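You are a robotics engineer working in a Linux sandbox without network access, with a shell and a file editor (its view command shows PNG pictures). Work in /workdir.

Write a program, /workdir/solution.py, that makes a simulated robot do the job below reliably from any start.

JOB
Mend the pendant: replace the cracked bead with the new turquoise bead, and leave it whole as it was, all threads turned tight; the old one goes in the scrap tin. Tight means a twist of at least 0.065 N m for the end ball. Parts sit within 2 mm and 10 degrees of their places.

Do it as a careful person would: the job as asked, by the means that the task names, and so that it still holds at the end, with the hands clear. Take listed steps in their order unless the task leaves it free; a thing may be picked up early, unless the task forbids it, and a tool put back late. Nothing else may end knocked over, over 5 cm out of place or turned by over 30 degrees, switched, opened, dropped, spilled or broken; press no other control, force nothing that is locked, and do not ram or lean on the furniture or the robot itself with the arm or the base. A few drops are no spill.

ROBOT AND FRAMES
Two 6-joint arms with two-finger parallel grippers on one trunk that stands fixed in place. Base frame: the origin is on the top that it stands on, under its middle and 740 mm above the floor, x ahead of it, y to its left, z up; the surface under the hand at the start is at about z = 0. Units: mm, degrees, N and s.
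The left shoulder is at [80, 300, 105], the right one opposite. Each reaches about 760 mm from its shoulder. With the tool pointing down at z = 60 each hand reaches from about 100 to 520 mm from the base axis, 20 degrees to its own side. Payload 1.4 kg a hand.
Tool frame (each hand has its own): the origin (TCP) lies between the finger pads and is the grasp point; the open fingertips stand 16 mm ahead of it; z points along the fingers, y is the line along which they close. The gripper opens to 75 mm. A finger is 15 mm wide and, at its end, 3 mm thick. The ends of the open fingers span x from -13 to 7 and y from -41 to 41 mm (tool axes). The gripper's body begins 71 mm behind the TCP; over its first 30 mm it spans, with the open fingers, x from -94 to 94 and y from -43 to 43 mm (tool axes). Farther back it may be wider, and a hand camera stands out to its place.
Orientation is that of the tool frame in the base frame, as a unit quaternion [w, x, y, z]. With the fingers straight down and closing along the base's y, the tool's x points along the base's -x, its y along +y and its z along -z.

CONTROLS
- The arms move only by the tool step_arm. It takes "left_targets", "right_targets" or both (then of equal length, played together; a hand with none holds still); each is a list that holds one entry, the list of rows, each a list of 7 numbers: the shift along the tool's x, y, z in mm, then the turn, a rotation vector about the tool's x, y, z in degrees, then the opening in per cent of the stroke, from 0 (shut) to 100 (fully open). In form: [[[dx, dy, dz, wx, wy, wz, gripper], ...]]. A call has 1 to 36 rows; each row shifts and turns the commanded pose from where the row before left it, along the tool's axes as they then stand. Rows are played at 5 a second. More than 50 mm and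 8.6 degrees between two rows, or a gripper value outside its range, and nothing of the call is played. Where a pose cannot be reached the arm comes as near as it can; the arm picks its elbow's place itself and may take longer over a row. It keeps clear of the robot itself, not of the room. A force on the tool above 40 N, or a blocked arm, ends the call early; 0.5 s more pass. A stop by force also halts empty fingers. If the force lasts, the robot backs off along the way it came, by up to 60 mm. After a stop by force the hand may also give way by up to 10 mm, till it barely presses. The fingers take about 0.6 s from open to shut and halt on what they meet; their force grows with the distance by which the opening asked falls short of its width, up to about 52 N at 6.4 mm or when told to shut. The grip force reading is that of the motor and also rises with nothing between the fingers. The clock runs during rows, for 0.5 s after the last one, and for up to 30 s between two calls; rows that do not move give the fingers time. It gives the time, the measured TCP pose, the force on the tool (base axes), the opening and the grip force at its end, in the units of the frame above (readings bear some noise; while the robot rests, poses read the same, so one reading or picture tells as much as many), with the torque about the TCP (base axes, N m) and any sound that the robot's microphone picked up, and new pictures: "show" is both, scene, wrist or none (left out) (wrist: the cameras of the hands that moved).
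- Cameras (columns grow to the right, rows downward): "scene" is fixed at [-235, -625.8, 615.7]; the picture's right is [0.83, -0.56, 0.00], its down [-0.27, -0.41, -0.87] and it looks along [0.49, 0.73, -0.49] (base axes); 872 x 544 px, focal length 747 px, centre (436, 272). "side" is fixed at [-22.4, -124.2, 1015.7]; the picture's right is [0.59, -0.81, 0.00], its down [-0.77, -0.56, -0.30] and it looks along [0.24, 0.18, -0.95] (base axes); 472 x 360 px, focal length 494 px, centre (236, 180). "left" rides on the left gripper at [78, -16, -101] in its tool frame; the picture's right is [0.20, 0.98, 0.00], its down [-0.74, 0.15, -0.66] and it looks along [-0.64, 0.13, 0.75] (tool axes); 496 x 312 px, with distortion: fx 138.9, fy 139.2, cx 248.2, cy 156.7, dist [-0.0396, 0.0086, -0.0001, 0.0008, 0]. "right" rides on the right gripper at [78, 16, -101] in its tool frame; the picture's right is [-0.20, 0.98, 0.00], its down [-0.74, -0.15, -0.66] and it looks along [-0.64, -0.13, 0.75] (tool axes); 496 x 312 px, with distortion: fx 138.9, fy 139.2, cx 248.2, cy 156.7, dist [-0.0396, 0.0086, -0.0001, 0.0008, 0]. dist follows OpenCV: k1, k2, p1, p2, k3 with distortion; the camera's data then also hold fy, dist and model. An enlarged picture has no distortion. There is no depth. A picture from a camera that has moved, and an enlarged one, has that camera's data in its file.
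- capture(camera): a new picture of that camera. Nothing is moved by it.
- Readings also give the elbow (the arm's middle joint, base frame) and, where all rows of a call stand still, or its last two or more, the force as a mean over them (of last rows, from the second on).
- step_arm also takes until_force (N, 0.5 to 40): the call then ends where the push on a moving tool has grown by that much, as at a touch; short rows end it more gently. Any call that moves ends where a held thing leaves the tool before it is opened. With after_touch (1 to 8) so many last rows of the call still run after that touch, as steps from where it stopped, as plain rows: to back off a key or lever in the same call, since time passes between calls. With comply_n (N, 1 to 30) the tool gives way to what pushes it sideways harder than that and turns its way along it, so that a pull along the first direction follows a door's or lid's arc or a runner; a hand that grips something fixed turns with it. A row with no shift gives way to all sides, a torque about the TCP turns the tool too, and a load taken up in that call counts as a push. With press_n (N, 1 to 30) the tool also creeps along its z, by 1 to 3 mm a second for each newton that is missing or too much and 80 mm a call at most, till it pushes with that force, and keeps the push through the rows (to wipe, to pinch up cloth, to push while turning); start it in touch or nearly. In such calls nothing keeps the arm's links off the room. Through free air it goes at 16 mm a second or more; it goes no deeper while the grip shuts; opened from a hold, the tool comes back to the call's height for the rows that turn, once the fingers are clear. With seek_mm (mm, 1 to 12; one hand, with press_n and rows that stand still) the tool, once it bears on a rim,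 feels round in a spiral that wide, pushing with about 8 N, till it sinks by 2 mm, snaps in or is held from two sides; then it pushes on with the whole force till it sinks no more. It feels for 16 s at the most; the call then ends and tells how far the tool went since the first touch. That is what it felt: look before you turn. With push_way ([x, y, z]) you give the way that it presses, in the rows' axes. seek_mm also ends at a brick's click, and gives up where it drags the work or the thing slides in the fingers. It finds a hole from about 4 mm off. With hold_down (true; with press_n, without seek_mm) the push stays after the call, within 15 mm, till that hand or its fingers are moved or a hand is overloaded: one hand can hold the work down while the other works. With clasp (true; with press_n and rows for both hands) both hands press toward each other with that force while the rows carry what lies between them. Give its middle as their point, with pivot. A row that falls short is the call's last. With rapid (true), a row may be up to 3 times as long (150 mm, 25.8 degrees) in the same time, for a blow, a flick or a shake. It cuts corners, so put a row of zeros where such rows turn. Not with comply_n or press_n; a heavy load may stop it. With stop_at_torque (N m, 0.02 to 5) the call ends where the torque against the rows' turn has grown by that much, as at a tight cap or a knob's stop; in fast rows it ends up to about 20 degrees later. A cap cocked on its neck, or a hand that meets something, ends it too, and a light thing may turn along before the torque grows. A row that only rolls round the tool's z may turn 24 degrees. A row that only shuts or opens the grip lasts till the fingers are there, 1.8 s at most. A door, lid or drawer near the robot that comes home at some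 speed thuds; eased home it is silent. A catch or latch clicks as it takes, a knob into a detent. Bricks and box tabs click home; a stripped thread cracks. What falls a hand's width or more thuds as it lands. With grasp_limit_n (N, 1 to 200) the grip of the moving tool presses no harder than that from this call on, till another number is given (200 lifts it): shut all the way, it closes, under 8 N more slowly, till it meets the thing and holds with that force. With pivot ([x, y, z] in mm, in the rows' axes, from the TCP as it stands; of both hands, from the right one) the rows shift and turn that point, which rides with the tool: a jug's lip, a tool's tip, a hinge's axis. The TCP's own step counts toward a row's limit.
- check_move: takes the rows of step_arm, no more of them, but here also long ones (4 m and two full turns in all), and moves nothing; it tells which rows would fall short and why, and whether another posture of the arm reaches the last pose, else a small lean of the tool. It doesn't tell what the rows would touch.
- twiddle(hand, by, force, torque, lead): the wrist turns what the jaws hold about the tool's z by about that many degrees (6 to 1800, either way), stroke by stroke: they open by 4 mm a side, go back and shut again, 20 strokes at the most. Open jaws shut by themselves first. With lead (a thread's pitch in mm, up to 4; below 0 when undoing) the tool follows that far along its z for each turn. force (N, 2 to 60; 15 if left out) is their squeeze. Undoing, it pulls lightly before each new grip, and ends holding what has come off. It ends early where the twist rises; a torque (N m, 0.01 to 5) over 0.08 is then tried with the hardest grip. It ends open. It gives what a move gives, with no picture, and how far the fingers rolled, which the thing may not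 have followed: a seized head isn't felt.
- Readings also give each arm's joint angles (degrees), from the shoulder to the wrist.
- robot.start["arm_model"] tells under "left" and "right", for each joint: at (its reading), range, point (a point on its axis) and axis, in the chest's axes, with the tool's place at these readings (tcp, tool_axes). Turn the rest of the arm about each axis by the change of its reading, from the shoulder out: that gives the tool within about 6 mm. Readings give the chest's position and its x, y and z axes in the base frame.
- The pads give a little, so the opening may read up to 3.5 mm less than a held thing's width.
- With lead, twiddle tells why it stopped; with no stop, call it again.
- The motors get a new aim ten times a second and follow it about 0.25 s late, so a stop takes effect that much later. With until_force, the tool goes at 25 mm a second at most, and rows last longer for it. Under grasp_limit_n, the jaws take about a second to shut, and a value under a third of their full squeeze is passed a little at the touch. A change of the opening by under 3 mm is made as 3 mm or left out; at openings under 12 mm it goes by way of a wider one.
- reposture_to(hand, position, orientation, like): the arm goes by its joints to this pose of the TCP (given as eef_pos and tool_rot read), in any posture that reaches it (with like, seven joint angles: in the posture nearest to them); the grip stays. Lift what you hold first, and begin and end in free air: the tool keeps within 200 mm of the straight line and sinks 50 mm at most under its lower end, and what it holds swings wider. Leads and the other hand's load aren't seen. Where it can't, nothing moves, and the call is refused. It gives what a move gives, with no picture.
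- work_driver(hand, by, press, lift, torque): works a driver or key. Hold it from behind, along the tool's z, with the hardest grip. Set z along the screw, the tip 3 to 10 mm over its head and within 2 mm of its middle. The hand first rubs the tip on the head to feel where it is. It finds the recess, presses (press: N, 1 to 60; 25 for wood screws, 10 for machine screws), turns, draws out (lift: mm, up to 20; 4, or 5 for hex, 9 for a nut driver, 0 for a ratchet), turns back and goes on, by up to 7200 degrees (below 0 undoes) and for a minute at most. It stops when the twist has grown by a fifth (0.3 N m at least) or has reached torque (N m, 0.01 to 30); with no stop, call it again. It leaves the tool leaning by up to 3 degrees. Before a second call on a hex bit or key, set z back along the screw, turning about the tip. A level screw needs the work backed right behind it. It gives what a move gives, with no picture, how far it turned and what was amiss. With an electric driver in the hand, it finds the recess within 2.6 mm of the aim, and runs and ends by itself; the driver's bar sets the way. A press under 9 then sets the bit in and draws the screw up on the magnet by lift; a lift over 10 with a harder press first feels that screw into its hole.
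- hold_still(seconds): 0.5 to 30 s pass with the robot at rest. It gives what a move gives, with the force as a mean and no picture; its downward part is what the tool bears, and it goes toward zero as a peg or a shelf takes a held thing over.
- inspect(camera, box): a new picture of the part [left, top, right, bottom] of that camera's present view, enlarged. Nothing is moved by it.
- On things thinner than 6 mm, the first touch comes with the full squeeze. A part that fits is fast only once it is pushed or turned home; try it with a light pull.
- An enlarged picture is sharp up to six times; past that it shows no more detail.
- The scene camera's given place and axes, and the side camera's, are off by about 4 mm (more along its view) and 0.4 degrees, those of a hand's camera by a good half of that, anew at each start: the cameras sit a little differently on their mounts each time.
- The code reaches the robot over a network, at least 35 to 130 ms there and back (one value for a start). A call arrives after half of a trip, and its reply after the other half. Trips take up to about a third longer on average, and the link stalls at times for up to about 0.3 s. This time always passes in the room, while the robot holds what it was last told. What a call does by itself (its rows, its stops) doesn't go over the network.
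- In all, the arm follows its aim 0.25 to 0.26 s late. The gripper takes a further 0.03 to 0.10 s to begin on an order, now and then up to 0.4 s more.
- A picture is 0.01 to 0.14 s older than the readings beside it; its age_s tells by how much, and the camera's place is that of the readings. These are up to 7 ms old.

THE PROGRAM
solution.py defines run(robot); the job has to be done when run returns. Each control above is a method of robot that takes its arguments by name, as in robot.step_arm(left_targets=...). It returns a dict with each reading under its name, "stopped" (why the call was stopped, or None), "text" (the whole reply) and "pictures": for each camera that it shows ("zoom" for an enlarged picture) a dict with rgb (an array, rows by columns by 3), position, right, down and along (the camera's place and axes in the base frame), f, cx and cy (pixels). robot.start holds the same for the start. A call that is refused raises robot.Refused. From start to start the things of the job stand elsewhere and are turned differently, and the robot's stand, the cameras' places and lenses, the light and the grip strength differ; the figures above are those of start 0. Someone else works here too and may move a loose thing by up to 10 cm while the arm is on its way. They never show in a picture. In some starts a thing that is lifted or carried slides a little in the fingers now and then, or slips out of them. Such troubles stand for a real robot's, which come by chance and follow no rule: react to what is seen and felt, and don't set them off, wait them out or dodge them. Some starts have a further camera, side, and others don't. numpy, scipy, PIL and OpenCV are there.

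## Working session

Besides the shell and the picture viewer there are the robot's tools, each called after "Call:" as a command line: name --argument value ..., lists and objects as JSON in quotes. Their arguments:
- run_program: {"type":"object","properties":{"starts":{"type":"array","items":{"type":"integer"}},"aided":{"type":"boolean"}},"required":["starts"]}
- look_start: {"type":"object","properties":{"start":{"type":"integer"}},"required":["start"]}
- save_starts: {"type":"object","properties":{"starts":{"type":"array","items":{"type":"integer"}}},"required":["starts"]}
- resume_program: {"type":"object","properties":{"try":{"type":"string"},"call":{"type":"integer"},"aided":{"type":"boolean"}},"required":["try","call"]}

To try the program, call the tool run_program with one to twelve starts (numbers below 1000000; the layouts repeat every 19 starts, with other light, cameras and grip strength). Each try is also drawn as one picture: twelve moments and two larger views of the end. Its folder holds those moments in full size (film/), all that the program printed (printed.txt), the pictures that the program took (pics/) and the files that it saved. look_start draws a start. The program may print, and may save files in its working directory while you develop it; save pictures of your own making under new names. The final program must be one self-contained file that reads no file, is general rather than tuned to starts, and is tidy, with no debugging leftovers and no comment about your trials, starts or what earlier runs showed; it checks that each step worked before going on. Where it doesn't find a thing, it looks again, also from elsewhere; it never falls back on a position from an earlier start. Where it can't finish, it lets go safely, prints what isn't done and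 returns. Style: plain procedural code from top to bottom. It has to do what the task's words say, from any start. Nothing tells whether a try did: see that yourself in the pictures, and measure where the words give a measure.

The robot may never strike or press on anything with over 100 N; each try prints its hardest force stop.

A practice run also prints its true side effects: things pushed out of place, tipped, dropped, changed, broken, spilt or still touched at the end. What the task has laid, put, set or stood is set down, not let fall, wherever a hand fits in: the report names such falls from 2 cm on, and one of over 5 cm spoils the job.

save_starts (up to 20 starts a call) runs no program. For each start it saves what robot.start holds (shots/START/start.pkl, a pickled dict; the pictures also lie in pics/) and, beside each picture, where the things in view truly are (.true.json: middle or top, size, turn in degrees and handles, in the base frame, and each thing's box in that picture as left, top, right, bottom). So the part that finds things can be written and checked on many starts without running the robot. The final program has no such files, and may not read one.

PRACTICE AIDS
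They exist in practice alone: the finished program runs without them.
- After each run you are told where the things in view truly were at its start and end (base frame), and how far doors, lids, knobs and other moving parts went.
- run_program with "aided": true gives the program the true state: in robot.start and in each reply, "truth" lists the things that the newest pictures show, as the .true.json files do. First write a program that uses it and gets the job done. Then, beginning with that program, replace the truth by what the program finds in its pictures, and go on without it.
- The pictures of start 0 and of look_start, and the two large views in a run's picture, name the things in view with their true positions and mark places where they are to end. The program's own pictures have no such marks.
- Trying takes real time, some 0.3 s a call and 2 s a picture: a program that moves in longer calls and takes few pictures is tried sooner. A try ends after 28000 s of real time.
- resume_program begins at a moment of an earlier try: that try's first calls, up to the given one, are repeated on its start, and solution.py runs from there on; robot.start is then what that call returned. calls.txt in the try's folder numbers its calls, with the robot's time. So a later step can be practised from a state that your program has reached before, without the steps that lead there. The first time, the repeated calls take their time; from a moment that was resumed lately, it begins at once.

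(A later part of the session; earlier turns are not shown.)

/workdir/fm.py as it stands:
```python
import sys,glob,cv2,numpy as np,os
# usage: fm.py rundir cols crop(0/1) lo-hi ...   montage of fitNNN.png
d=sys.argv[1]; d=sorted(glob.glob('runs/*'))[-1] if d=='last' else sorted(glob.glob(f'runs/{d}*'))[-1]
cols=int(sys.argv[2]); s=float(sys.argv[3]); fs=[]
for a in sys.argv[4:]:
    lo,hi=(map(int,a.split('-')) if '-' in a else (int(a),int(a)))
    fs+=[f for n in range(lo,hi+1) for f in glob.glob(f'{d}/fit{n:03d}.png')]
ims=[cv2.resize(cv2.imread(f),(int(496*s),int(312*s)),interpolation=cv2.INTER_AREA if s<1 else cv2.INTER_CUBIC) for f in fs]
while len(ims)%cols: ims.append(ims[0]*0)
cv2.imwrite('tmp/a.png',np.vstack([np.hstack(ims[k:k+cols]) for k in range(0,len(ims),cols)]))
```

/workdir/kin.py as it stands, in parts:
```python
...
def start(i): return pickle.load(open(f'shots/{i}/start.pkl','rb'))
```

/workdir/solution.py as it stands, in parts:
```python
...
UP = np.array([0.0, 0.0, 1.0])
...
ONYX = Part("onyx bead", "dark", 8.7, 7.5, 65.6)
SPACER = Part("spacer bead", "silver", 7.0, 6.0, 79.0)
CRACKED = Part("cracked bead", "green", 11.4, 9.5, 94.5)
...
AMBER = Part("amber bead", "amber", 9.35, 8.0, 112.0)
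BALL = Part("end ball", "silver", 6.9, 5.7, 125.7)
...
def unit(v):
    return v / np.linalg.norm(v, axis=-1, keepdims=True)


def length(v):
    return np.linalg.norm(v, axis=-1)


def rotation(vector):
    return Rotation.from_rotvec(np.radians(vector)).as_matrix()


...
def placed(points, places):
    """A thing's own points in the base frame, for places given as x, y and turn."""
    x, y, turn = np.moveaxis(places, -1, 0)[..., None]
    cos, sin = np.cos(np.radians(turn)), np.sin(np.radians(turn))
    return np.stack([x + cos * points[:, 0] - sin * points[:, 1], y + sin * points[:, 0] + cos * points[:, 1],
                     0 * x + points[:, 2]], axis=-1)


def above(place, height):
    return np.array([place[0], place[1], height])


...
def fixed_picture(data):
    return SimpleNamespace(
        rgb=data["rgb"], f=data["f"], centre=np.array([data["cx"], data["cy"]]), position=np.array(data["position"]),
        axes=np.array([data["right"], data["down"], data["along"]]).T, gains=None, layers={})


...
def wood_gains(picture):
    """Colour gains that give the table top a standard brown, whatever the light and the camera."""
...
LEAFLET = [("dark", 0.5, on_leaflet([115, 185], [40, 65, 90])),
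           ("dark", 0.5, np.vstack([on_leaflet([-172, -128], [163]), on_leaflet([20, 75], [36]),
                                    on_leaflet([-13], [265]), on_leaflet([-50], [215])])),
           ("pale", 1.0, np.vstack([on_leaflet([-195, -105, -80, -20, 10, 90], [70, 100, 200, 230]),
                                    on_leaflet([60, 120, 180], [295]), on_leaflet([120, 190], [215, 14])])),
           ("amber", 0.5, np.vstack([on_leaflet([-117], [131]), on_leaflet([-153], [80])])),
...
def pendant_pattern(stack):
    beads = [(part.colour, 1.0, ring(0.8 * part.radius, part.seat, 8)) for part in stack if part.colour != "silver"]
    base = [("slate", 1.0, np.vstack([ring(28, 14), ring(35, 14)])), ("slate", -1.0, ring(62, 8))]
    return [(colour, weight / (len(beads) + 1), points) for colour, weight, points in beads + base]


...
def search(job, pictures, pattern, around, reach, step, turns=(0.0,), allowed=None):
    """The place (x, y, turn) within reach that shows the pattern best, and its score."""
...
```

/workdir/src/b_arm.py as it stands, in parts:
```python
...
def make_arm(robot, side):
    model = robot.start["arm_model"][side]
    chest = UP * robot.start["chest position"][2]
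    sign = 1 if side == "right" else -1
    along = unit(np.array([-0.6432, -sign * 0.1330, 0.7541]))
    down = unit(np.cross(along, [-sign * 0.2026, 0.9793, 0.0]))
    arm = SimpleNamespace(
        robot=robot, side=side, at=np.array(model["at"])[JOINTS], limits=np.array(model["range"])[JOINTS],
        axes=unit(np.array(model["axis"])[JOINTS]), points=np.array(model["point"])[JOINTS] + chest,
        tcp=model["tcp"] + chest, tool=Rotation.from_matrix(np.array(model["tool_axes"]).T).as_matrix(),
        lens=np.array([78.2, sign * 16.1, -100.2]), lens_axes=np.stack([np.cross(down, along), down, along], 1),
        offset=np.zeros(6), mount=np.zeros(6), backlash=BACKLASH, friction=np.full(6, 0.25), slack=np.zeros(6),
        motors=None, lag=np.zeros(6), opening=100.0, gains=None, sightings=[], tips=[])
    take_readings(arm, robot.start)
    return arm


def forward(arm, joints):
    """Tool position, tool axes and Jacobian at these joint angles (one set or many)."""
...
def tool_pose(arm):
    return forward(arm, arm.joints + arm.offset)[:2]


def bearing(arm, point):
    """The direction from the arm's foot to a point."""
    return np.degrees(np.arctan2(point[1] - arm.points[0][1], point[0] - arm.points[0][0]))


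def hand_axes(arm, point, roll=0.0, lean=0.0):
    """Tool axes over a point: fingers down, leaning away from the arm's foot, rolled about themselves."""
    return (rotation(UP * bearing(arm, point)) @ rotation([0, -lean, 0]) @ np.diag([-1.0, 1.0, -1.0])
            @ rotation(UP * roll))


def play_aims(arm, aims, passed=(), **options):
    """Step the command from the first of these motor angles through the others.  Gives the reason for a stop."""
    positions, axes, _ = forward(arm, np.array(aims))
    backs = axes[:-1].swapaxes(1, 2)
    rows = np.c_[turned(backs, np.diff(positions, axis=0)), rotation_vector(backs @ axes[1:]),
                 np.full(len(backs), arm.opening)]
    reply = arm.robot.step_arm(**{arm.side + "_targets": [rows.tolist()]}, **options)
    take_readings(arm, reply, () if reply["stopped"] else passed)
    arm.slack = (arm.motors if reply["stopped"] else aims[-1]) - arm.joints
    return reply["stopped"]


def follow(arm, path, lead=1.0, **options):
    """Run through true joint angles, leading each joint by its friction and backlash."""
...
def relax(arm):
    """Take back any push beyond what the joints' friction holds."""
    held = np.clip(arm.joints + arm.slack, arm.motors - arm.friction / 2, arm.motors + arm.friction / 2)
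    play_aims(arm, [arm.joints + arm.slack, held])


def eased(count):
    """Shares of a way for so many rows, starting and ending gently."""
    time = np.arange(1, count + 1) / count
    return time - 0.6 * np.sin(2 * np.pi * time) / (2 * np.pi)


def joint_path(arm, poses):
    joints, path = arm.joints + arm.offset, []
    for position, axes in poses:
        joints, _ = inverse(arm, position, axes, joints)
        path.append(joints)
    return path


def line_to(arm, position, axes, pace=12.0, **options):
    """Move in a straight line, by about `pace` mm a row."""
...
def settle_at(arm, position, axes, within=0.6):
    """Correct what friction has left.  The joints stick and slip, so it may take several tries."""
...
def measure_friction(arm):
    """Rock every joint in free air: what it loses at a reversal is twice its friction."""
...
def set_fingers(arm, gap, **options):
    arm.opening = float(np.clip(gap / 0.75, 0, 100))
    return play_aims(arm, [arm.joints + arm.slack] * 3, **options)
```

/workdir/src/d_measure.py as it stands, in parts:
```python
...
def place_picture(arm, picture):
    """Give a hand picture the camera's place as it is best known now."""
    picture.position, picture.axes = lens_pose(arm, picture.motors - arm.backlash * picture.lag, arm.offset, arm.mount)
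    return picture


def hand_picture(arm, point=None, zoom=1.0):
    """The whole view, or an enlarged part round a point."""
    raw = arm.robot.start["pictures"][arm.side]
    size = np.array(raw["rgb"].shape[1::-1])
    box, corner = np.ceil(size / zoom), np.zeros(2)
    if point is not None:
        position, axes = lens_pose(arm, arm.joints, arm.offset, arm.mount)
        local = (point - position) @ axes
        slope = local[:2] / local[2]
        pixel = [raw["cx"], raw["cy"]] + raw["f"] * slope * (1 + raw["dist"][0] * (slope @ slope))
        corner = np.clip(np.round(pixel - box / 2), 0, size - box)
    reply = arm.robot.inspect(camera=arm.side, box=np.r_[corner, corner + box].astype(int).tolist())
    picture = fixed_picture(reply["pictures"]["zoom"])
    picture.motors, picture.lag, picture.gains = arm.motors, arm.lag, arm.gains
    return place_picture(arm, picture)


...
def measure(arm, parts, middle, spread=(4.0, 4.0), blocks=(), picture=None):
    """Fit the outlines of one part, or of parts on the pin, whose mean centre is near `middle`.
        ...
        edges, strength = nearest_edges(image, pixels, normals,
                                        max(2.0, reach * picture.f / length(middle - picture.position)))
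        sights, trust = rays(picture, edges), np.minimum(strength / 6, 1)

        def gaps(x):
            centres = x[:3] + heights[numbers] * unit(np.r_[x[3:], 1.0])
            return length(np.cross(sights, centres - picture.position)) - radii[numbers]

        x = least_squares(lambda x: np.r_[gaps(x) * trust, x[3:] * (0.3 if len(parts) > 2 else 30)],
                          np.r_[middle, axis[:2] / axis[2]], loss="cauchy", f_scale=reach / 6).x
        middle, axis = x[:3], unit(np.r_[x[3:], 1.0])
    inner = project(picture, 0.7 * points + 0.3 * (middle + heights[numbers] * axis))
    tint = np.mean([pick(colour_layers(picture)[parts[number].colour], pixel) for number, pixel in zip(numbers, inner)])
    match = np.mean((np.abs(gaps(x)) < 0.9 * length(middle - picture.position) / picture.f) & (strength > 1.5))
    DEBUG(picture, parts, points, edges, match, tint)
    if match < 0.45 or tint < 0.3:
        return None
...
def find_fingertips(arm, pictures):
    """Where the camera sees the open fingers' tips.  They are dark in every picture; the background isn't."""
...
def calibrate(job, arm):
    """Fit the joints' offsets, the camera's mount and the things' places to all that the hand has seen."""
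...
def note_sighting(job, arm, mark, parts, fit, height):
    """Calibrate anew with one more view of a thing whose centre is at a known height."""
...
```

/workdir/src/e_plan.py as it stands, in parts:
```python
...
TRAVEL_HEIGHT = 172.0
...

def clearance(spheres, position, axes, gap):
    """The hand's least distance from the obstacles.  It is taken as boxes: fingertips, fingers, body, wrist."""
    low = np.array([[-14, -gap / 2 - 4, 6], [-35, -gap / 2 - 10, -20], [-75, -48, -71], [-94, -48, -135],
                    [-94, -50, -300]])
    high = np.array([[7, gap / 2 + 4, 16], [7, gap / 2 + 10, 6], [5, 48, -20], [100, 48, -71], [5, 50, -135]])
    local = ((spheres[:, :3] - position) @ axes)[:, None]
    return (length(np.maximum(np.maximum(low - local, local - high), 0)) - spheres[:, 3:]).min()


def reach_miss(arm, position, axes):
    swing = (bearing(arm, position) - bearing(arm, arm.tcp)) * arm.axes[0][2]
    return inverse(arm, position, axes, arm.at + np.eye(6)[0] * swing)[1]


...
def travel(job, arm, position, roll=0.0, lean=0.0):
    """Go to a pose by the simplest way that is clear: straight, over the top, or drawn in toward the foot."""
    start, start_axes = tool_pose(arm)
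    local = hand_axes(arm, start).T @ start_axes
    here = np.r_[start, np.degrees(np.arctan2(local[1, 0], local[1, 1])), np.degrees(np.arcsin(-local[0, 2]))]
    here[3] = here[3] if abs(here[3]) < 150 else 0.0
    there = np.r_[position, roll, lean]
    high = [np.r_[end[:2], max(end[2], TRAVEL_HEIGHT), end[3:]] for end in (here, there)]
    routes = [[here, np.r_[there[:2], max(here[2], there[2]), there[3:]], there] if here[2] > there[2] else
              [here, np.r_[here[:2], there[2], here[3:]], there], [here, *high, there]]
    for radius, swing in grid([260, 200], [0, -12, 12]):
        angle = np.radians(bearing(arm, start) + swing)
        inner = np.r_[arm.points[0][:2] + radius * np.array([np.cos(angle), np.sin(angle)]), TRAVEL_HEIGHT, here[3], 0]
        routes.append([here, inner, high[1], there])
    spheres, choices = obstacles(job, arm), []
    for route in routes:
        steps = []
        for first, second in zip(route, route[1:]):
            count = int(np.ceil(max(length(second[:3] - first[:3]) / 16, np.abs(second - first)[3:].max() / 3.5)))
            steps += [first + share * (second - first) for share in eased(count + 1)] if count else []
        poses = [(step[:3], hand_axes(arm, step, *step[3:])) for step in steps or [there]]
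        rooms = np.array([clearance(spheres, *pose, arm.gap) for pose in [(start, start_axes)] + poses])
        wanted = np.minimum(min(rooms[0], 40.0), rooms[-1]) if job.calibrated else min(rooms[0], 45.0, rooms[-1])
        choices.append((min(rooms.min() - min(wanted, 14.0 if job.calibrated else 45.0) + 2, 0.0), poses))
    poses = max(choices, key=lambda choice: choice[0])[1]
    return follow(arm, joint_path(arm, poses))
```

View /workdir/tmp/a.png

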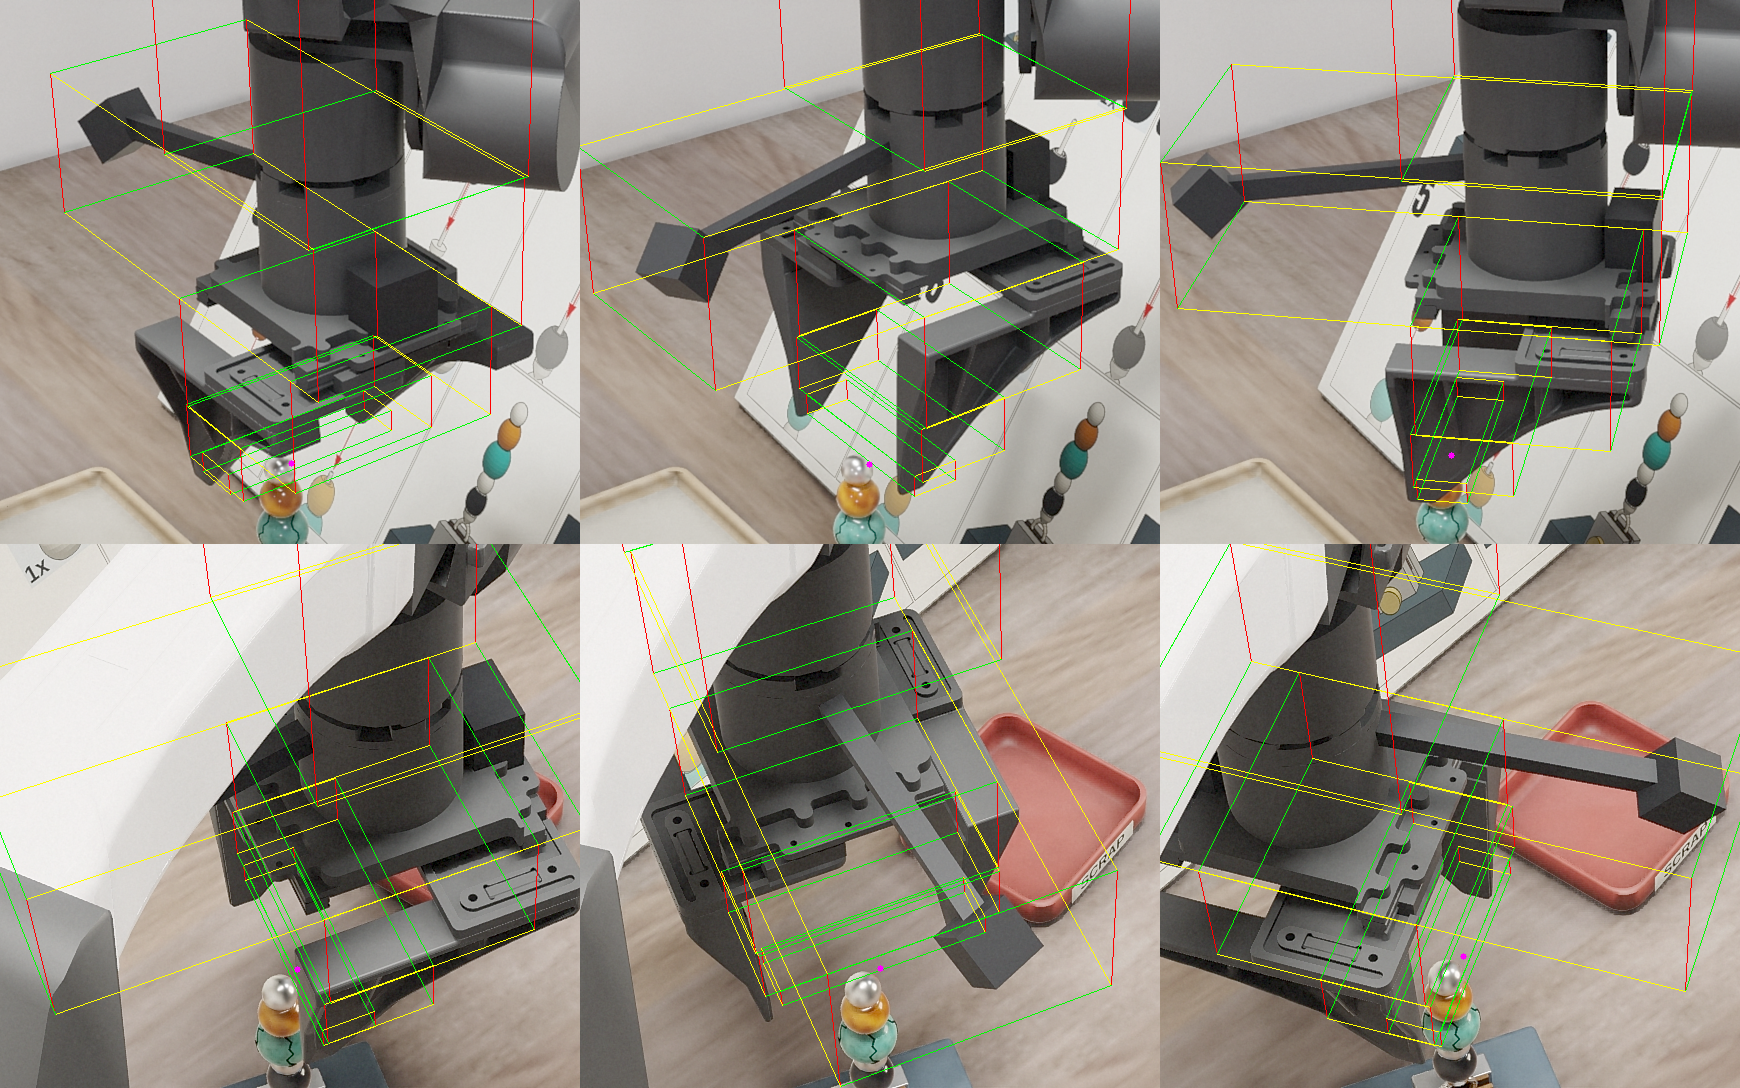

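```bash
cd /workdir
python - <<'E'
s=open('src/b_arm.py').read()
a=s.index("def hand_axes("); b=s.index("def play_aims")
s=s[:a]+'''def hand_axes(arm, point, roll=0.0, lean=0.0):
    """Tool axes over a point: fingers down and leaning away from the arm's foot, then turned clockwise."""
    return rotation(UP * (bearing(arm, point) - roll)) @ rotation([0, -lean, 0]) @ np.diag([-1.0, 1.0, -1.0])


'''+s[b:]
open('src/b_arm.py','w').write(s)
s=open('src/e_plan.py').read()
a=s.index("def clearance("); b=s.index("def reach_miss")
s=s[:a]+'''def clearance(arm, spheres, position, axes, gap):
    """The hand's least distance from the obstacles; boxes stand for its fingers, camera and wrist."""
    half = gap / 2
    boxes = np.array([[-14, 7, half + 5, 6, 16], [-30, 8, half + 14, -15, 6], [-55, 9, half + 22, -32, -15],
                      [-96, 10, max(half + 32, 48), -80, -32], [0, 100, 35, -122, -82], [-80, -8, 36, -300, -80]])
    low, high = boxes[:, [0, 2, 3]] * [1, -1, 1], boxes[:, [1, 2, 4]]
    local = ((spheres[:, :3] - position) @ axes)[:, None]
    to_boxes = length(np.maximum(np.maximum(low - local, local - high), 0)).min(axis=1)
    wrist = position + axes @ [-44, 0, -160]
    to_motor = length(spheres[:, :3] - wrist - 65 * unit(above(wrist - arm.points[0], 0))) - 42
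    return (np.minimum(to_boxes, to_motor) - spheres[:, 3]).min()


'''+s[b:]
s=s.replace("clearance(spheres,","clearance(arm, spheres,")
s=s.replace('''    here = np.r_[start, np.degrees(np.arctan2(local[1, 0], local[1, 1])), np.degrees(np.arcsin(-local[0, 2]))]
    here[3] = here[3] if abs(here[3]) < 150 else 0.0
''','''    here = np.r_[start, np.degrees(np.arctan2(-local[0, 1], local[1, 1])), np.degrees(np.arcsin(local[2, 0]))]
''')
open('src/e_plan.py','w').write(s)
s=open('src/d_measure.py').read()
s=s.replace('''np.r_[gaps(x) * trust, x[3:] * (0.3 if len(parts) > 2 else 30)],''','''np.r_[gaps(x) * trust, x[3:] * (0.3 if len(parts) > 2 else 30)],''')
open('src/d_measure.py','w').write(s)
E
cat > src/f_act.py <<'E'
# ---------------------------------------------------------------- looking at the work

WHOLE = [ONYX, SPACER, CRACKED, AMBER, BALL]


def new_mark(job, place):
    job.marks.append(np.array(place[:2], float))
    return len(job.marks) - 1


def pin(job, height):
    return above(job.marks[job.pendant], height)


def held_blocks(arm):
    position, axes = tool_pose(arm)
    return [(position + axes @ arm.hold, arm.held.radius + 1.0)] if arm.held else []


def sight_pendant(job, arm, spread=(3.0, 4.0), parts=None):
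    """Measure the beads on the pin where they are expected, and calibrate with them."""
    parts = parts or job.stack
    blocks = held_blocks(arm) + ([(pin(job, BALL.seat + 2.5), BALL.radius + 2.0)] if job.ball_loose else [])
    height = np.mean([part.seat for part in parts])
    fit = measure(arm, parts, pin(job, height), spread, blocks)
    if fit:
        note_sighting(job, arm, job.pendant, parts, fit, height)
    return fit


def first_look(job, robot):
    pictures = [fixed_picture(robot.start["pictures"][name]) for name in ("scene", "side")
                if name in robot.start["pictures"]]
    middle = np.array([300.0, 0.0])
    place, score = search(job, pictures[:1], pendant_pattern(job.stack), middle, 450, 5)
    job.first_sight, job.pendant = place[:2], new_mark(job, place)

    def faces_pendant(places):
        front = placed(np.array([[0.0, -1.0, 0.0]]), places * [0, 0, 1])[:, 0, :2]
        return (front * unit(place[:2] - places[:, :2])).sum(axis=1) > 0.3

    job.leaflet, score = search(job, pictures, LEAFLET, middle, 450, 16, np.arange(0, 360, 6.0), faces_pendant)
    return job.arms["left" if place[1] > 0 else "right"]


def get_bearings(job, arm):
    """Look at the pendant from several sides to calibrate the arm and its camera."""
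    outward = unit(above(job.marks[job.pendant] - arm.points[0][:2], 0))
    travel(job, arm, pin(job, TRAVEL_HEIGHT) - 45 * outward)
    measure_friction(arm)
    views = [hand_picture(arm)]
    arm.gains = wood_gains(views[0])
    place, score = search(job, views, pendant_pattern(job.stack), job.marks[job.pendant], 60, 2)
    job.marks[job.pendant] = place[:2]
    sight_pendant(job, arm, (9.0, 16.0), job.stack[2:])
    fingers = []
    for back, height, roll in ((15, 168, 0), (5, 162, -95), (0, 160, -20), (0, 160, 95), (0, 155, 20)):
        travel(job, arm, pin(job, height) - back * outward, roll)
        sight_pendant(job, arm, (7.0, 8.0))
        position, axes = tool_pose(arm)
        fingers.append(hand_picture(arm, position + axes @ [5.5, 0, 16], 4.5, nominal=True))
        views.append(hand_picture(arm))
    find_fingertips(arm, fingers)
    calibrate(job, arm)
    job.calibrated = True
    job.views = [place_picture(arm, view) for view in views]


# ---------------------------------------------------------------- the thread

def grip_depth(part):
    """How far ahead of the tool's origin a part's centre is held."""
    return 11.2 if part is BALL else 10.0


def stroke(arm, centre, rolls, lean, rise=0.0, **options):
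    """Turn the hand about the pin, from one roll to another."""
    poses = []
    for share in eased(int(abs(rolls[1] - rolls[0]) / 4.5) + 2):
        axes = hand_axes(arm, centre, rolls[0] + share * (rolls[1] - rolls[0]), lean)
        poses.append((centre + UP * rise * share - grip_depth(BALL) * axes[:, 2], axes))
    return follow(arm, joint_path(arm, poses), **options)


E
sed -i 's/def hand_picture(arm, point=None, zoom=1.0):/def hand_picture(arm, point=None, zoom=1.0, nominal=False):/; s/position, axes = lens_pose(arm, arm.joints, arm.offset, arm.mount)/position, axes = lens_pose(arm, arm.joints, arm.offset, arm.mount * (not nominal))/' src/d_measure.py
sed -i 's/gains=None, sightings=\[\], tips=\[\])/gains=None, sightings=[], tips=[], held=None, hold=None)/' src/b_arm.py
cat > build.sh <<'E'
cat src/[a-f]_*.py $@ > solution.py; python -c "import solution"
E
cat > dbg.py <<'E'
import pickle
np.set_printoptions(precision=2,suppress=True,linewidth=200)
DBG=[0]
def DEBUG(picture,parts,points,edges,match,tint):
    im=picture.rgb.copy()
    for u in edges: cv2.circle(im,(int(u[0]),int(u[1])),1,(255,0,0),-1)
    cv2.putText(im,f'{DBG[0]} {parts[-1].name} m{match:.2f} t{tint:.2f} n{len(points)}',(4,300),0,.6,(255,255,0),2)
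    cv2.imwrite(f'fit{DBG[0]:03d}.png',im[:,:,::-1]); DBG[0]+=1
def TR(robot,*names):
    r=robot.capture(camera='scene'); T={t['name']:t for t in r.get('truth',[]) if 'centre' in t}
    return ' '.join(f"{k[:5]}{tuple(map(int,v['centre']))}y{int(v['yaw'])}t{v['tilt']}" for k,v in T.items() if k[:3] in names)
def ST(arm): r=arm.reply; return f"F{r[arm.side+'_ft_force']} Tz{r[arm.side+'_torque'][2]} gap{arm.gap} g{r[arm.side+'_grip_force']}"
E
cat > exp.py <<'E'
def ball_height(job,arm,guess):
    fit=measure(arm,[BALL],pin(job,guess),(3,0))
    if not fit: return None
    o=fit.picture.position; v=unit(fit.middle-o); t=(pin(job,0)-o)[:2]@v[:2]/(v[:2]@v[:2]); return (o+t*v)[2]
def run(robot):
    job=SimpleNamespace(arms={s:make_arm(robot,s) for s in ('left','right')},leaflet=None,tray=None,tin=None,marks=[],calibrated=False,stack=list(WHOLE),ball_loose=False)
    arm=first_look(job,robot); get_bearings(job,arm)
    print(arm.offset,arm.mount,len(arm.tips),[round(reach_miss(arm,pin(job,140),hand_axes(arm,pin(job,0),r)),1) for r in (-100,-50,0,50,100)])
    set_fingers(arm,26); z=BALL.seat; job.stack.remove(BALL); job.ball_loose=True
    travel(job,arm,pin(job,150),100)
    for k in range(14):
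        A=hand_axes(arm,pin(job,0),100); p=pin(job,z+11.2)
        line_to(arm,p,A); sight_pendant(job,arm); z=ball_height(job,arm,z) or z
        p=pin(job,z+11.2); e=settle_at(arm,p,A)
        set_fingers(arm,0,grasp_limit_n=25); g=arm.gap
        s=stroke(arm,pin(job,z),(100,-100),0,.5); q,B=tool_pose(arm); st=ST(arm)
        line_to(arm,q+UP*4,B); up=tool_pose(arm)[0]-q
        print(k,'z',round(z,2),'e',round(e,1),g,s,q-p,st,'up',up,arm.gap,TR(robot,'end','pen'))
        if up[2]>2.8: 
            line_to(arm,q+UP*15,B); print(ST(arm),TR(robot,'end','pen','amb')); hand_picture(arm,q,6); break
        line_to(arm,q,B); relax(arm); set_fingers(arm,26)
        stroke(arm,pin(job,z+3),(-100,100),0)
E
sh build.sh dbg.py exp.py
```

```text
(no output)
```

Call:
run_program --starts '[2,4]' --aided true

```text
start 2: the program ran to its end; ended at 527 s after 305 calls; force stops 0; side effects: none; picture: runs/015_start2/film.png
truly, at the start (base frame, mm): pendant clamp middle [144.0, 61.0, 63.0], turned -111.0 degrees; onyx bead middle [144.0, 61.0, 66.0], turned -111.0 degrees; spacer bead middle [144.0, 61.0, 79.0], turned -111.0 degrees; turquoise bead middle [242.0, 165.0, 16.0], turned -121.0 degrees; amber bead middle [144.0, 61.0, 112.0], turned -111.0 degrees; end ball middle [144.0, 61.0, 126.0], turned -111.0 degrees; cracked bead middle [144.0, 61.0, 94.0], turned -111.0 degrees; scrap tin top [283.0, -64.0, 4.0], turned -179.0 degrees; bead tray middle [270.0, 190.0, 7.0], turned -90.0 degrees; scrap tin middle [283.0, -64.0, 9.0], turned -179.0 degrees; leaflet middle [513.0, -74.0, 133.0], turned -106.0 degrees
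truly, at the end (base frame, mm): pendant clamp middle [144.0, 62.0, 63.0], turned -111.0 degrees; onyx bead middle [144.0, 62.0, 66.0], turned -111.0 degrees; spacer bead middle [144.0, 62.0, 79.0], turned -111.0 degrees; turquoise bead middle [242.0, 165.0, 16.0], turned -121.0 degrees; amber bead middle [144.0, 62.0, 112.0], turned -110.0 degrees; end ball middle [151.0, 82.0, 25.0], turned -59.0 degrees; cracked bead middle [144.0, 62.0, 94.0], turned -111.0 degrees; scrap tin top [283.0, -64.0, 4.0], turned -179.0 degrees; bead tray middle [270.0, 190.0, 7.0], turned -90.0 degrees; scrap tin middle [283.0, -64.0, 9.0], turned -179.0 degrees; leaflet middle [513.0, -74.0, 133.0], turned -106.0 degrees
[-0.68  1.6   0.15  2.29  3.97 -2.51] [-0.66  0.86  2.57  0.02 -0.16  0.08] 2 [np.float64(0.0), np.float64(0.0), np.float64(0.0), np.float64(0.0), np.float64(0.0)]
0 z 125.21 e 0.5 12.4 None [-0.45 -0.03 -1.04] F[0.1, -1.5, -0.7] Tz0.0 gap12.2 g21.7 up [-0.19  0.7   0.38] 12.2 penda(144, 61, 63)y-111t0 end b(144, 61, 126)y93t0
1 z 125.17 e 0.6 13.0 None [-0.34  0.06 -1.24] F[0.6, 0.1, -0.6] Tz-0.04 gap13.0 g25.3 up [-0.2   0.91  0.24] 13.0 penda(144, 61, 63)y-111t0 end b(144, 61, 127)y-68t0
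2 z 125.5 e 0.6 12.4 None [ 0.96  0.7  -0.65] F[0.8, -2.8, 1.1] Tz-0.02 gap12.2 g21.6 up [-0.19  0.78  0.29] 12.2 penda(144, 62, 63)y-111t0 end b(144, 62, 127)y137t0
3 z 125.76 e 0.7 13.0 None [ 0.71  0.77 -1.06] F[-0.5, -0.8, 1.3] Tz0.0 gap12.8 g21.9 up [-0.02  0.57  0.26] 12.8 penda(144, 62, 63)y-111t0 end b(144, 62, 127)y-27t0
4 z 125.93 e 0.5 12.8 None [ 0.8   1.25 -1.84] F[-1.2, -1.4, 0.5] Tz0.0 gap12.4 g21.0 up [-0.16  0.22  0.28] 12.4 penda(144, 62, 63)y-111t0 end b(144, 62, 127)y179t0
5 z 126.04 e 0.3 13.0 None [ 0.95  1.62 -1.23] F[0.4, -1.1, 2.2] Tz-0.02 gap12.2 g21.9 up [-0.05  0.41  0.38] 12.2 penda(144, 62, 63)y-111t0 end b(144, 62, 128)y7t0
6 z 126.36 e 3.9 13.1 None [ 0.18  0.99 -2.56] F[-0.9, -1.8, 0.4] Tz-0.04 gap13.0 g22.2 up [-0.39  0.7   0.28] 13.0 penda(144, 62, 63)y-111t0 end b(144, 62, 128)y-154t0
7 z 126.78 e 0.4 12.2 None [ 0.9   1.58 -2.37] F[-1.1, -1.9, 0.9] Tz-0.04 gap12.2 g20.8 up [-0.17  0.5   0.8 ] 12.2 penda(144, 62, 63)y-111t0 end b(144, 62, 129)y48t1
8 z 126.18 e 5.8 13.0 None [ 0.59  2.66 -1.95] F[-0.6, -2.0, 1.1] Tz0.0 gap13.0 g22.3 up [0.22 2.43 0.42] 13.0 penda(144, 62, 63)y-111t0 end b(145, 66, 132)y-110t1
9 z 126.18 e 6.5 2.5 None [ 0.95  0.47 -3.57] F[0.3, -1.4, -1.4] Tz0.04 gap2.9 g24.0 up [-0.45  1.14  0.28] 2.7 penda(144, 62, 63)y-111t0 end b(151, 82, 25)y-57t71
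10 z 126.18 e 0.6 2.5 None [ 0.25  0.64 -1.34] F[0.3, -1.3, 1.8] Tz0.01 gap2.7 g25.3 up [-0.36  0.63  0.33] 2.7 penda(144, 62, 63)y-111t0 end b(151, 82, 25)y-57t71
11 z 126.18 e 0.4 2.5 None [ 0.47  1.3  -2.14] F[-1.2, -0.7, -0.2] Tz0.0 gap2.7 g26.5 up [-0.19  0.34  0.25] 2.7 penda(144, 62, 63)y-111t0 end b(151, 82, 25)y-57t71
12 z 126.18 e 0.7 2.5 None [ 0.89  1.18 -2.1 ] F[0.4, -0.8, -0.7] Tz0.0 gap2.7 g25.4 up [-0.05  0.44  0.44] 2.7 penda(144, 62, 63)y-111t0 end b(151, 82, 25)y-59t69
13 z 126.18 e 0.6 2.5 None [ 0.55  0.62 -2.69] F[-1.3, -1.3, -0.6] Tz-0.02 gap2.7 g25.1 up [-0.47  0.85  0.14] 2.7 penda(144, 62, 63)y-111t0 end b(151, 82, 25)y-59t69

start 4: the program ran to its end; ended at 350 s after 209 calls; force stops 0; side effects: bead ball is still touched; picture: runs/015_start4/film.png
truly, at the start (base frame, mm): pendant clamp middle [435.0, 160.0, 63.0], turned 141.0 degrees; onyx bead middle [435.0, 160.0, 66.0], turned 141.0 degrees; spacer bead middle [435.0, 160.0, 79.0], turned 141.0 degrees; turquoise bead middle [582.0, 50.0, 16.0], turned -84.0 degrees; amber bead middle [435.0, 160.0, 112.0], turned 141.0 degrees; end ball middle [435.0, 160.0, 126.0], turned 141.0 degrees; cracked bead middle [435.0, 160.0, 94.0], turned 141.0 degrees; scrap tin top [292.0, 59.0, 4.0], turned 152.0 degrees; leaflet middle [345.0, -162.0, 133.0], turned -177.0 degrees; scrap tin middle [292.0, 59.0, 9.0], turned 152.0 degrees; bead tray middle [587.0, 48.0, 7.0], turned -171.0 degrees
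truly, at the end (base frame, mm): pendant clamp middle [435.0, 160.0, 63.0], turned 141.0 degrees; onyx bead middle [434.0, 160.0, 66.0], turned 141.0 degrees; spacer bead middle [434.0, 160.0, 79.0], turned 142.0 degrees; turquoise bead middle [582.0, 50.0, 16.0], turned -84.0 degrees; amber bead middle [434.0, 160.0, 112.0], turned 142.0 degrees; end ball middle [434.0, 160.0, 143.0], turned 117.0 degrees; cracked bead middle [434.0, 160.0, 94.0], turned 142.0 degrees; scrap tin top [292.0, 59.0, 4.0], turned 152.0 degrees; leaflet middle [345.0, -162.0, 133.0], turned -177.0 degrees; scrap tin middle [292.0, 59.0, 9.0], turned 152.0 degrees; bead tray middle [587.0, 48.0, 7.0], turned -171.0 degrees
[ 0.87  0.86 -1.1   1.12  2.42 -0.86] [ 2.95 -0.85  0.12  0.08  0.04 -0.06] 2 [np.float64(0.0), np.float64(2.7), np.float64(4.5), np.float64(2.7), np.float64(0.0)]
0 z 125.12 e 1.8 12.9 None [ 0.51  0.64 -0.82] F[2.3, -1.3, 0.0] Tz0.04 gap12.2 g23.5 up [-0.12  0.35 -0.21] 12.2 penda(435, 160, 63)y141t0 end b(435, 160, 126)y-32t0
1 z 125.52 e 0.7 12.9 None [ 0.44  0.04 -0.5 ] F[0.7, -1.4, -0.2] Tz-0.02 gap12.9 g22.8 up [-0.38  0.57  0.66] 12.9 penda(435, 160, 63)y141t0 end b(435, 160, 127)y162t0
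2 z 125.77 e 0.4 12.6 None [ 0.46  0.31 -0.15] F[1.7, -0.8, 1.0] Tz-0.03 gap12.2 g21.5 up [-0.36  0.11 -0.11] 12.2 penda(435, 160, 63)y141t0 end b(435, 160, 127)y10t0
3 z 125.8 e 0.6 12.9 None [0.46 0.62 0.39] F[1.3, -1.1, -0.3] Tz0.0 gap12.6 g23.9 up [-0.4   0.18  0.  ] 12.6 penda(435, 160, 63)y141t0 end b(435, 160, 127)y-159t0
4 z 125.94 e 0.7 12.9 None [0.49 0.32 0.69] F[1.5, -1.2, 0.3] Tz-0.02 gap12.6 g21.5 up [-0.23  0.04 -0.05] 12.6 penda(435, 160, 63)y141t0 end b(435, 160, 127)y46t0
5 z 126.36 e 0.5 12.6 None [ 0.18 -0.15 -0.05] F[1.2, -1.8, 0.2] Tz-0.01 gap12.2 g22.4 up [-0.73  0.46  0.72] 12.2 penda(435, 160, 63)y141t0 end b(435, 160, 128)y-123t0
6 z 126.72 e 0.6 12.9 None [-0.03  0.29  0.23] F[1.1, -1.3, 0.9] Tz-0.02 gap12.9 g22.7 up [-0.52  0.03  0.63] 12.9 penda(435, 160, 63)y141t0 end b(435, 160, 128)y72t0
7 z 127.03 e 0.3 12.6 None [0.18 0.33 0.57] F[1.8, -0.3, -0.1] Tz-0.01 gap12.6 g21.8 up [-1.28  0.55  2.34] 12.6 penda(435, 160, 63)y141t0 end b(434, 161, 133)y-84t3
8 z 127.14 e 0.5 12.9 None [-0.11  0.07  0.21] F[1.9, -0.3, 0.8] Tz0.01 gap12.9 g21.5 up [-1.06  0.42  4.43] 12.9 penda(435, 160, 63)y141t0 end b(434, 160, 133)y117t3
F[-0.1, 0.3, -0.6] Tz-0.01 gap12.9 g21.3 penda(435, 160, 63)y141t0 amber(434, 160, 112)y142t0 end b(434, 160, 143)y117t3
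```

```bash
cd /workdir && sed -n '165,200p' runs/015_start2/calls.txt | cut -c1-260
```

```text
165 286.8 s step_arm
166 287.6 s step_arm
167 288.4 s step_arm
168 289.2 s step_arm
169 291.0 s step_arm
170 299.4 s step_arm
171 302.0 s step_arm
172 303.0 s step_arm
173 303.0 s capture
174 304.2 s step_arm
175 305.0 s step_arm
176 306.2 s step_arm
177 314.0 s step_arm
178 316.6 s step_arm
179 317.6 s step_arm
180 317.7 s inspect
181 317.9 s inspect
182 318.8 s step_arm
183 319.5 s step_arm
184 320.3 s step_arm
185 321.1 s step_arm
186 321.9 s step_arm
187 322.7 s step_arm
188 323.5 s step_arm
189 324.3 s step_arm
190 325.2 s step_arm
191 326.0 s step_arm
192 326.8 s step_arm
193 327.6 s step_arm
194 328.3 s step_arm
195 329.2 s step_arm
196 331.2 s step_arm
197 339.0 s step_arm
198 341.6 s step_arm
199 342.6 s step_arm
200 342.7 s capture
```

```bash
cd /workdir && cat >> dbg.py <<'E'
_play=play_aims; LOG=open('moves.txt','w') if __import__('os').getcwd()!='/workdir' else None
def play_aims(arm,aims,passed=(),**o):
    import inspect as I
    s=_play(arm,aims,passed,**o); r=arm.reply; who='<'.join(f.function for f in I.stack()[1:5] if f.function not in ('follow','run'))
    ex=[l for l in r['text'].split('\n') if not l.startswith(('left_','right_','chest','time','truth'))]
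    a=forward(arm,aims[-1]+arm.offset)[0]; p=tool_pose(arm)[0]
    print(r['time'],who,len(aims)-1,'p',p,'aim-p',a-p,'slack',arm.slack,'j6 %.0f'%arm.motors[5],ST(arm),s or '',ex or '',file=LOG,flush=True)
    return s
E
sed -i 's/range(14)/range(7)/' exp.py; sh build.sh dbg.py exp.py
```

```text
(no output)
```

Call:
run_program --starts '[2]' --aided true

```text
start 2: the program ran to its end; ended at 273 s after 147 calls; force stops 0; side effects: none; picture: runs/016_start2/film.png
truly, at the start (base frame, mm): pendant clamp middle [144.0, 61.0, 63.0], turned -111.0 degrees; onyx bead middle [144.0, 61.0, 66.0], turned -111.0 degrees; spacer bead middle [144.0, 61.0, 79.0], turned -111.0 degrees; turquoise bead middle [242.0, 165.0, 16.0], turned -121.0 degrees; amber bead middle [144.0, 61.0, 112.0], turned -111.0 degrees; end ball middle [144.0, 61.0, 126.0], turned -111.0 degrees; cracked bead middle [144.0, 61.0, 94.0], turned -111.0 degrees; scrap tin top [283.0, -64.0, 4.0], turned -179.0 degrees; bead tray middle [270.0, 190.0, 7.0], turned -90.0 degrees; scrap tin middle [283.0, -64.0, 9.0], turned -179.0 degrees; leaflet middle [513.0, -74.0, 133.0], turned -106.0 degrees
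truly, at the end (base frame, mm): pendant clamp middle [144.0, 62.0, 63.0], turned -111.0 degrees; onyx bead middle [144.0, 62.0, 66.0], turned -111.0 degrees; spacer bead middle [144.0, 62.0, 79.0], turned -111.0 degrees; turquoise bead middle [242.0, 165.0, 16.0], turned -121.0 degrees; amber bead middle [144.0, 62.0, 112.0], turned -111.0 degrees; end ball middle [144.0, 62.0, 128.0], turned -156.0 degrees; cracked bead middle [144.0, 62.0, 94.0], turned -111.0 degrees; scrap tin top [283.0, -64.0, 4.0], turned -179.0 degrees; bead tray middle [270.0, 190.0, 7.0], turned -90.0 degrees; scrap tin middle [283.0, -64.0, 9.0], turned -179.0 degrees; leaflet middle [513.0, -74.0, 133.0], turned -106.0 degrees
[-0.71  1.73 -0.    2.28  3.96 -2.38] [-0.7   0.92  2.61  0.04 -0.15  0.1 ] 2 [np.float64(0.0), np.float64(0.0), np.float64(0.0), np.float64(0.0), np.float64(0.0)]
0 z 124.76 e 0.3 12.4 None [-0.14 -0.24 -1.25] F[0.1, -0.9, 2.0] Tz-0.04 gap12.2 g22.0 up [0.21 0.53 0.71] 12.2 penda(144, 61, 63)y-111t0 end b(144, 61, 126)y92t0
1 z 125.18 e 0.7 13.0 None [ 1.28  0.64 -1.2 ] F[0.1, -1.3, -0.1] Tz0.02 gap12.8 g21.1 up [-0.14  0.47  0.03] 12.8 penda(144, 61, 63)y-111t0 end b(144, 61, 127)y-71t0
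2 z 125.52 e 0.5 12.8 None [ 1.48  0.91 -0.87] F[-0.8, -1.1, -2.9] Tz0.02 gap12.2 g21.0 up [-0.27  0.56  0.44] 12.2 penda(144, 61, 63)y-111t0 end b(144, 61, 127)y136t0
3 z 125.79 e 0.3 13.0 None [ 0.58  0.63 -1.99] F[1.2, -0.9, 0.3] Tz-0.01 gap12.8 g21.3 up [-0.05  0.54  0.13] 12.8 penda(144, 61, 63)y-111t0 end b(144, 61, 127)y-28t0
4 z 126.04 e 0.8 12.8 None [ 1.04  0.92 -1.33] F[0.0, -0.3, -0.3] Tz-0.01 gap12.4 g21.1 up [-0.43  0.51  0.35] 12.4 penda(144, 61, 63)y-111t0 end b(144, 61, 127)y178t0
5 z 126.11 e 0.5 13.0 None [-0.27  0.79 -2.49] F[-0.4, -1.0, -1.3] Tz0.0 gap12.2 g21.8 up [-0.24  0.25  0.36] 12.2 penda(144, 62, 63)y-111t0 end b(144, 62, 128)y6t0
6 z 126.68 e 0.6 13.1 None [ 0.31  0.91 -2.44] F[-0.4, -1.9, -0.5] Tz-0.04 gap13.0 g22.4 up [-0.07  0.55  0.27] 13.0 penda(144, 62, 63)y-111t0 end b(144, 62, 128)y-156t0
```

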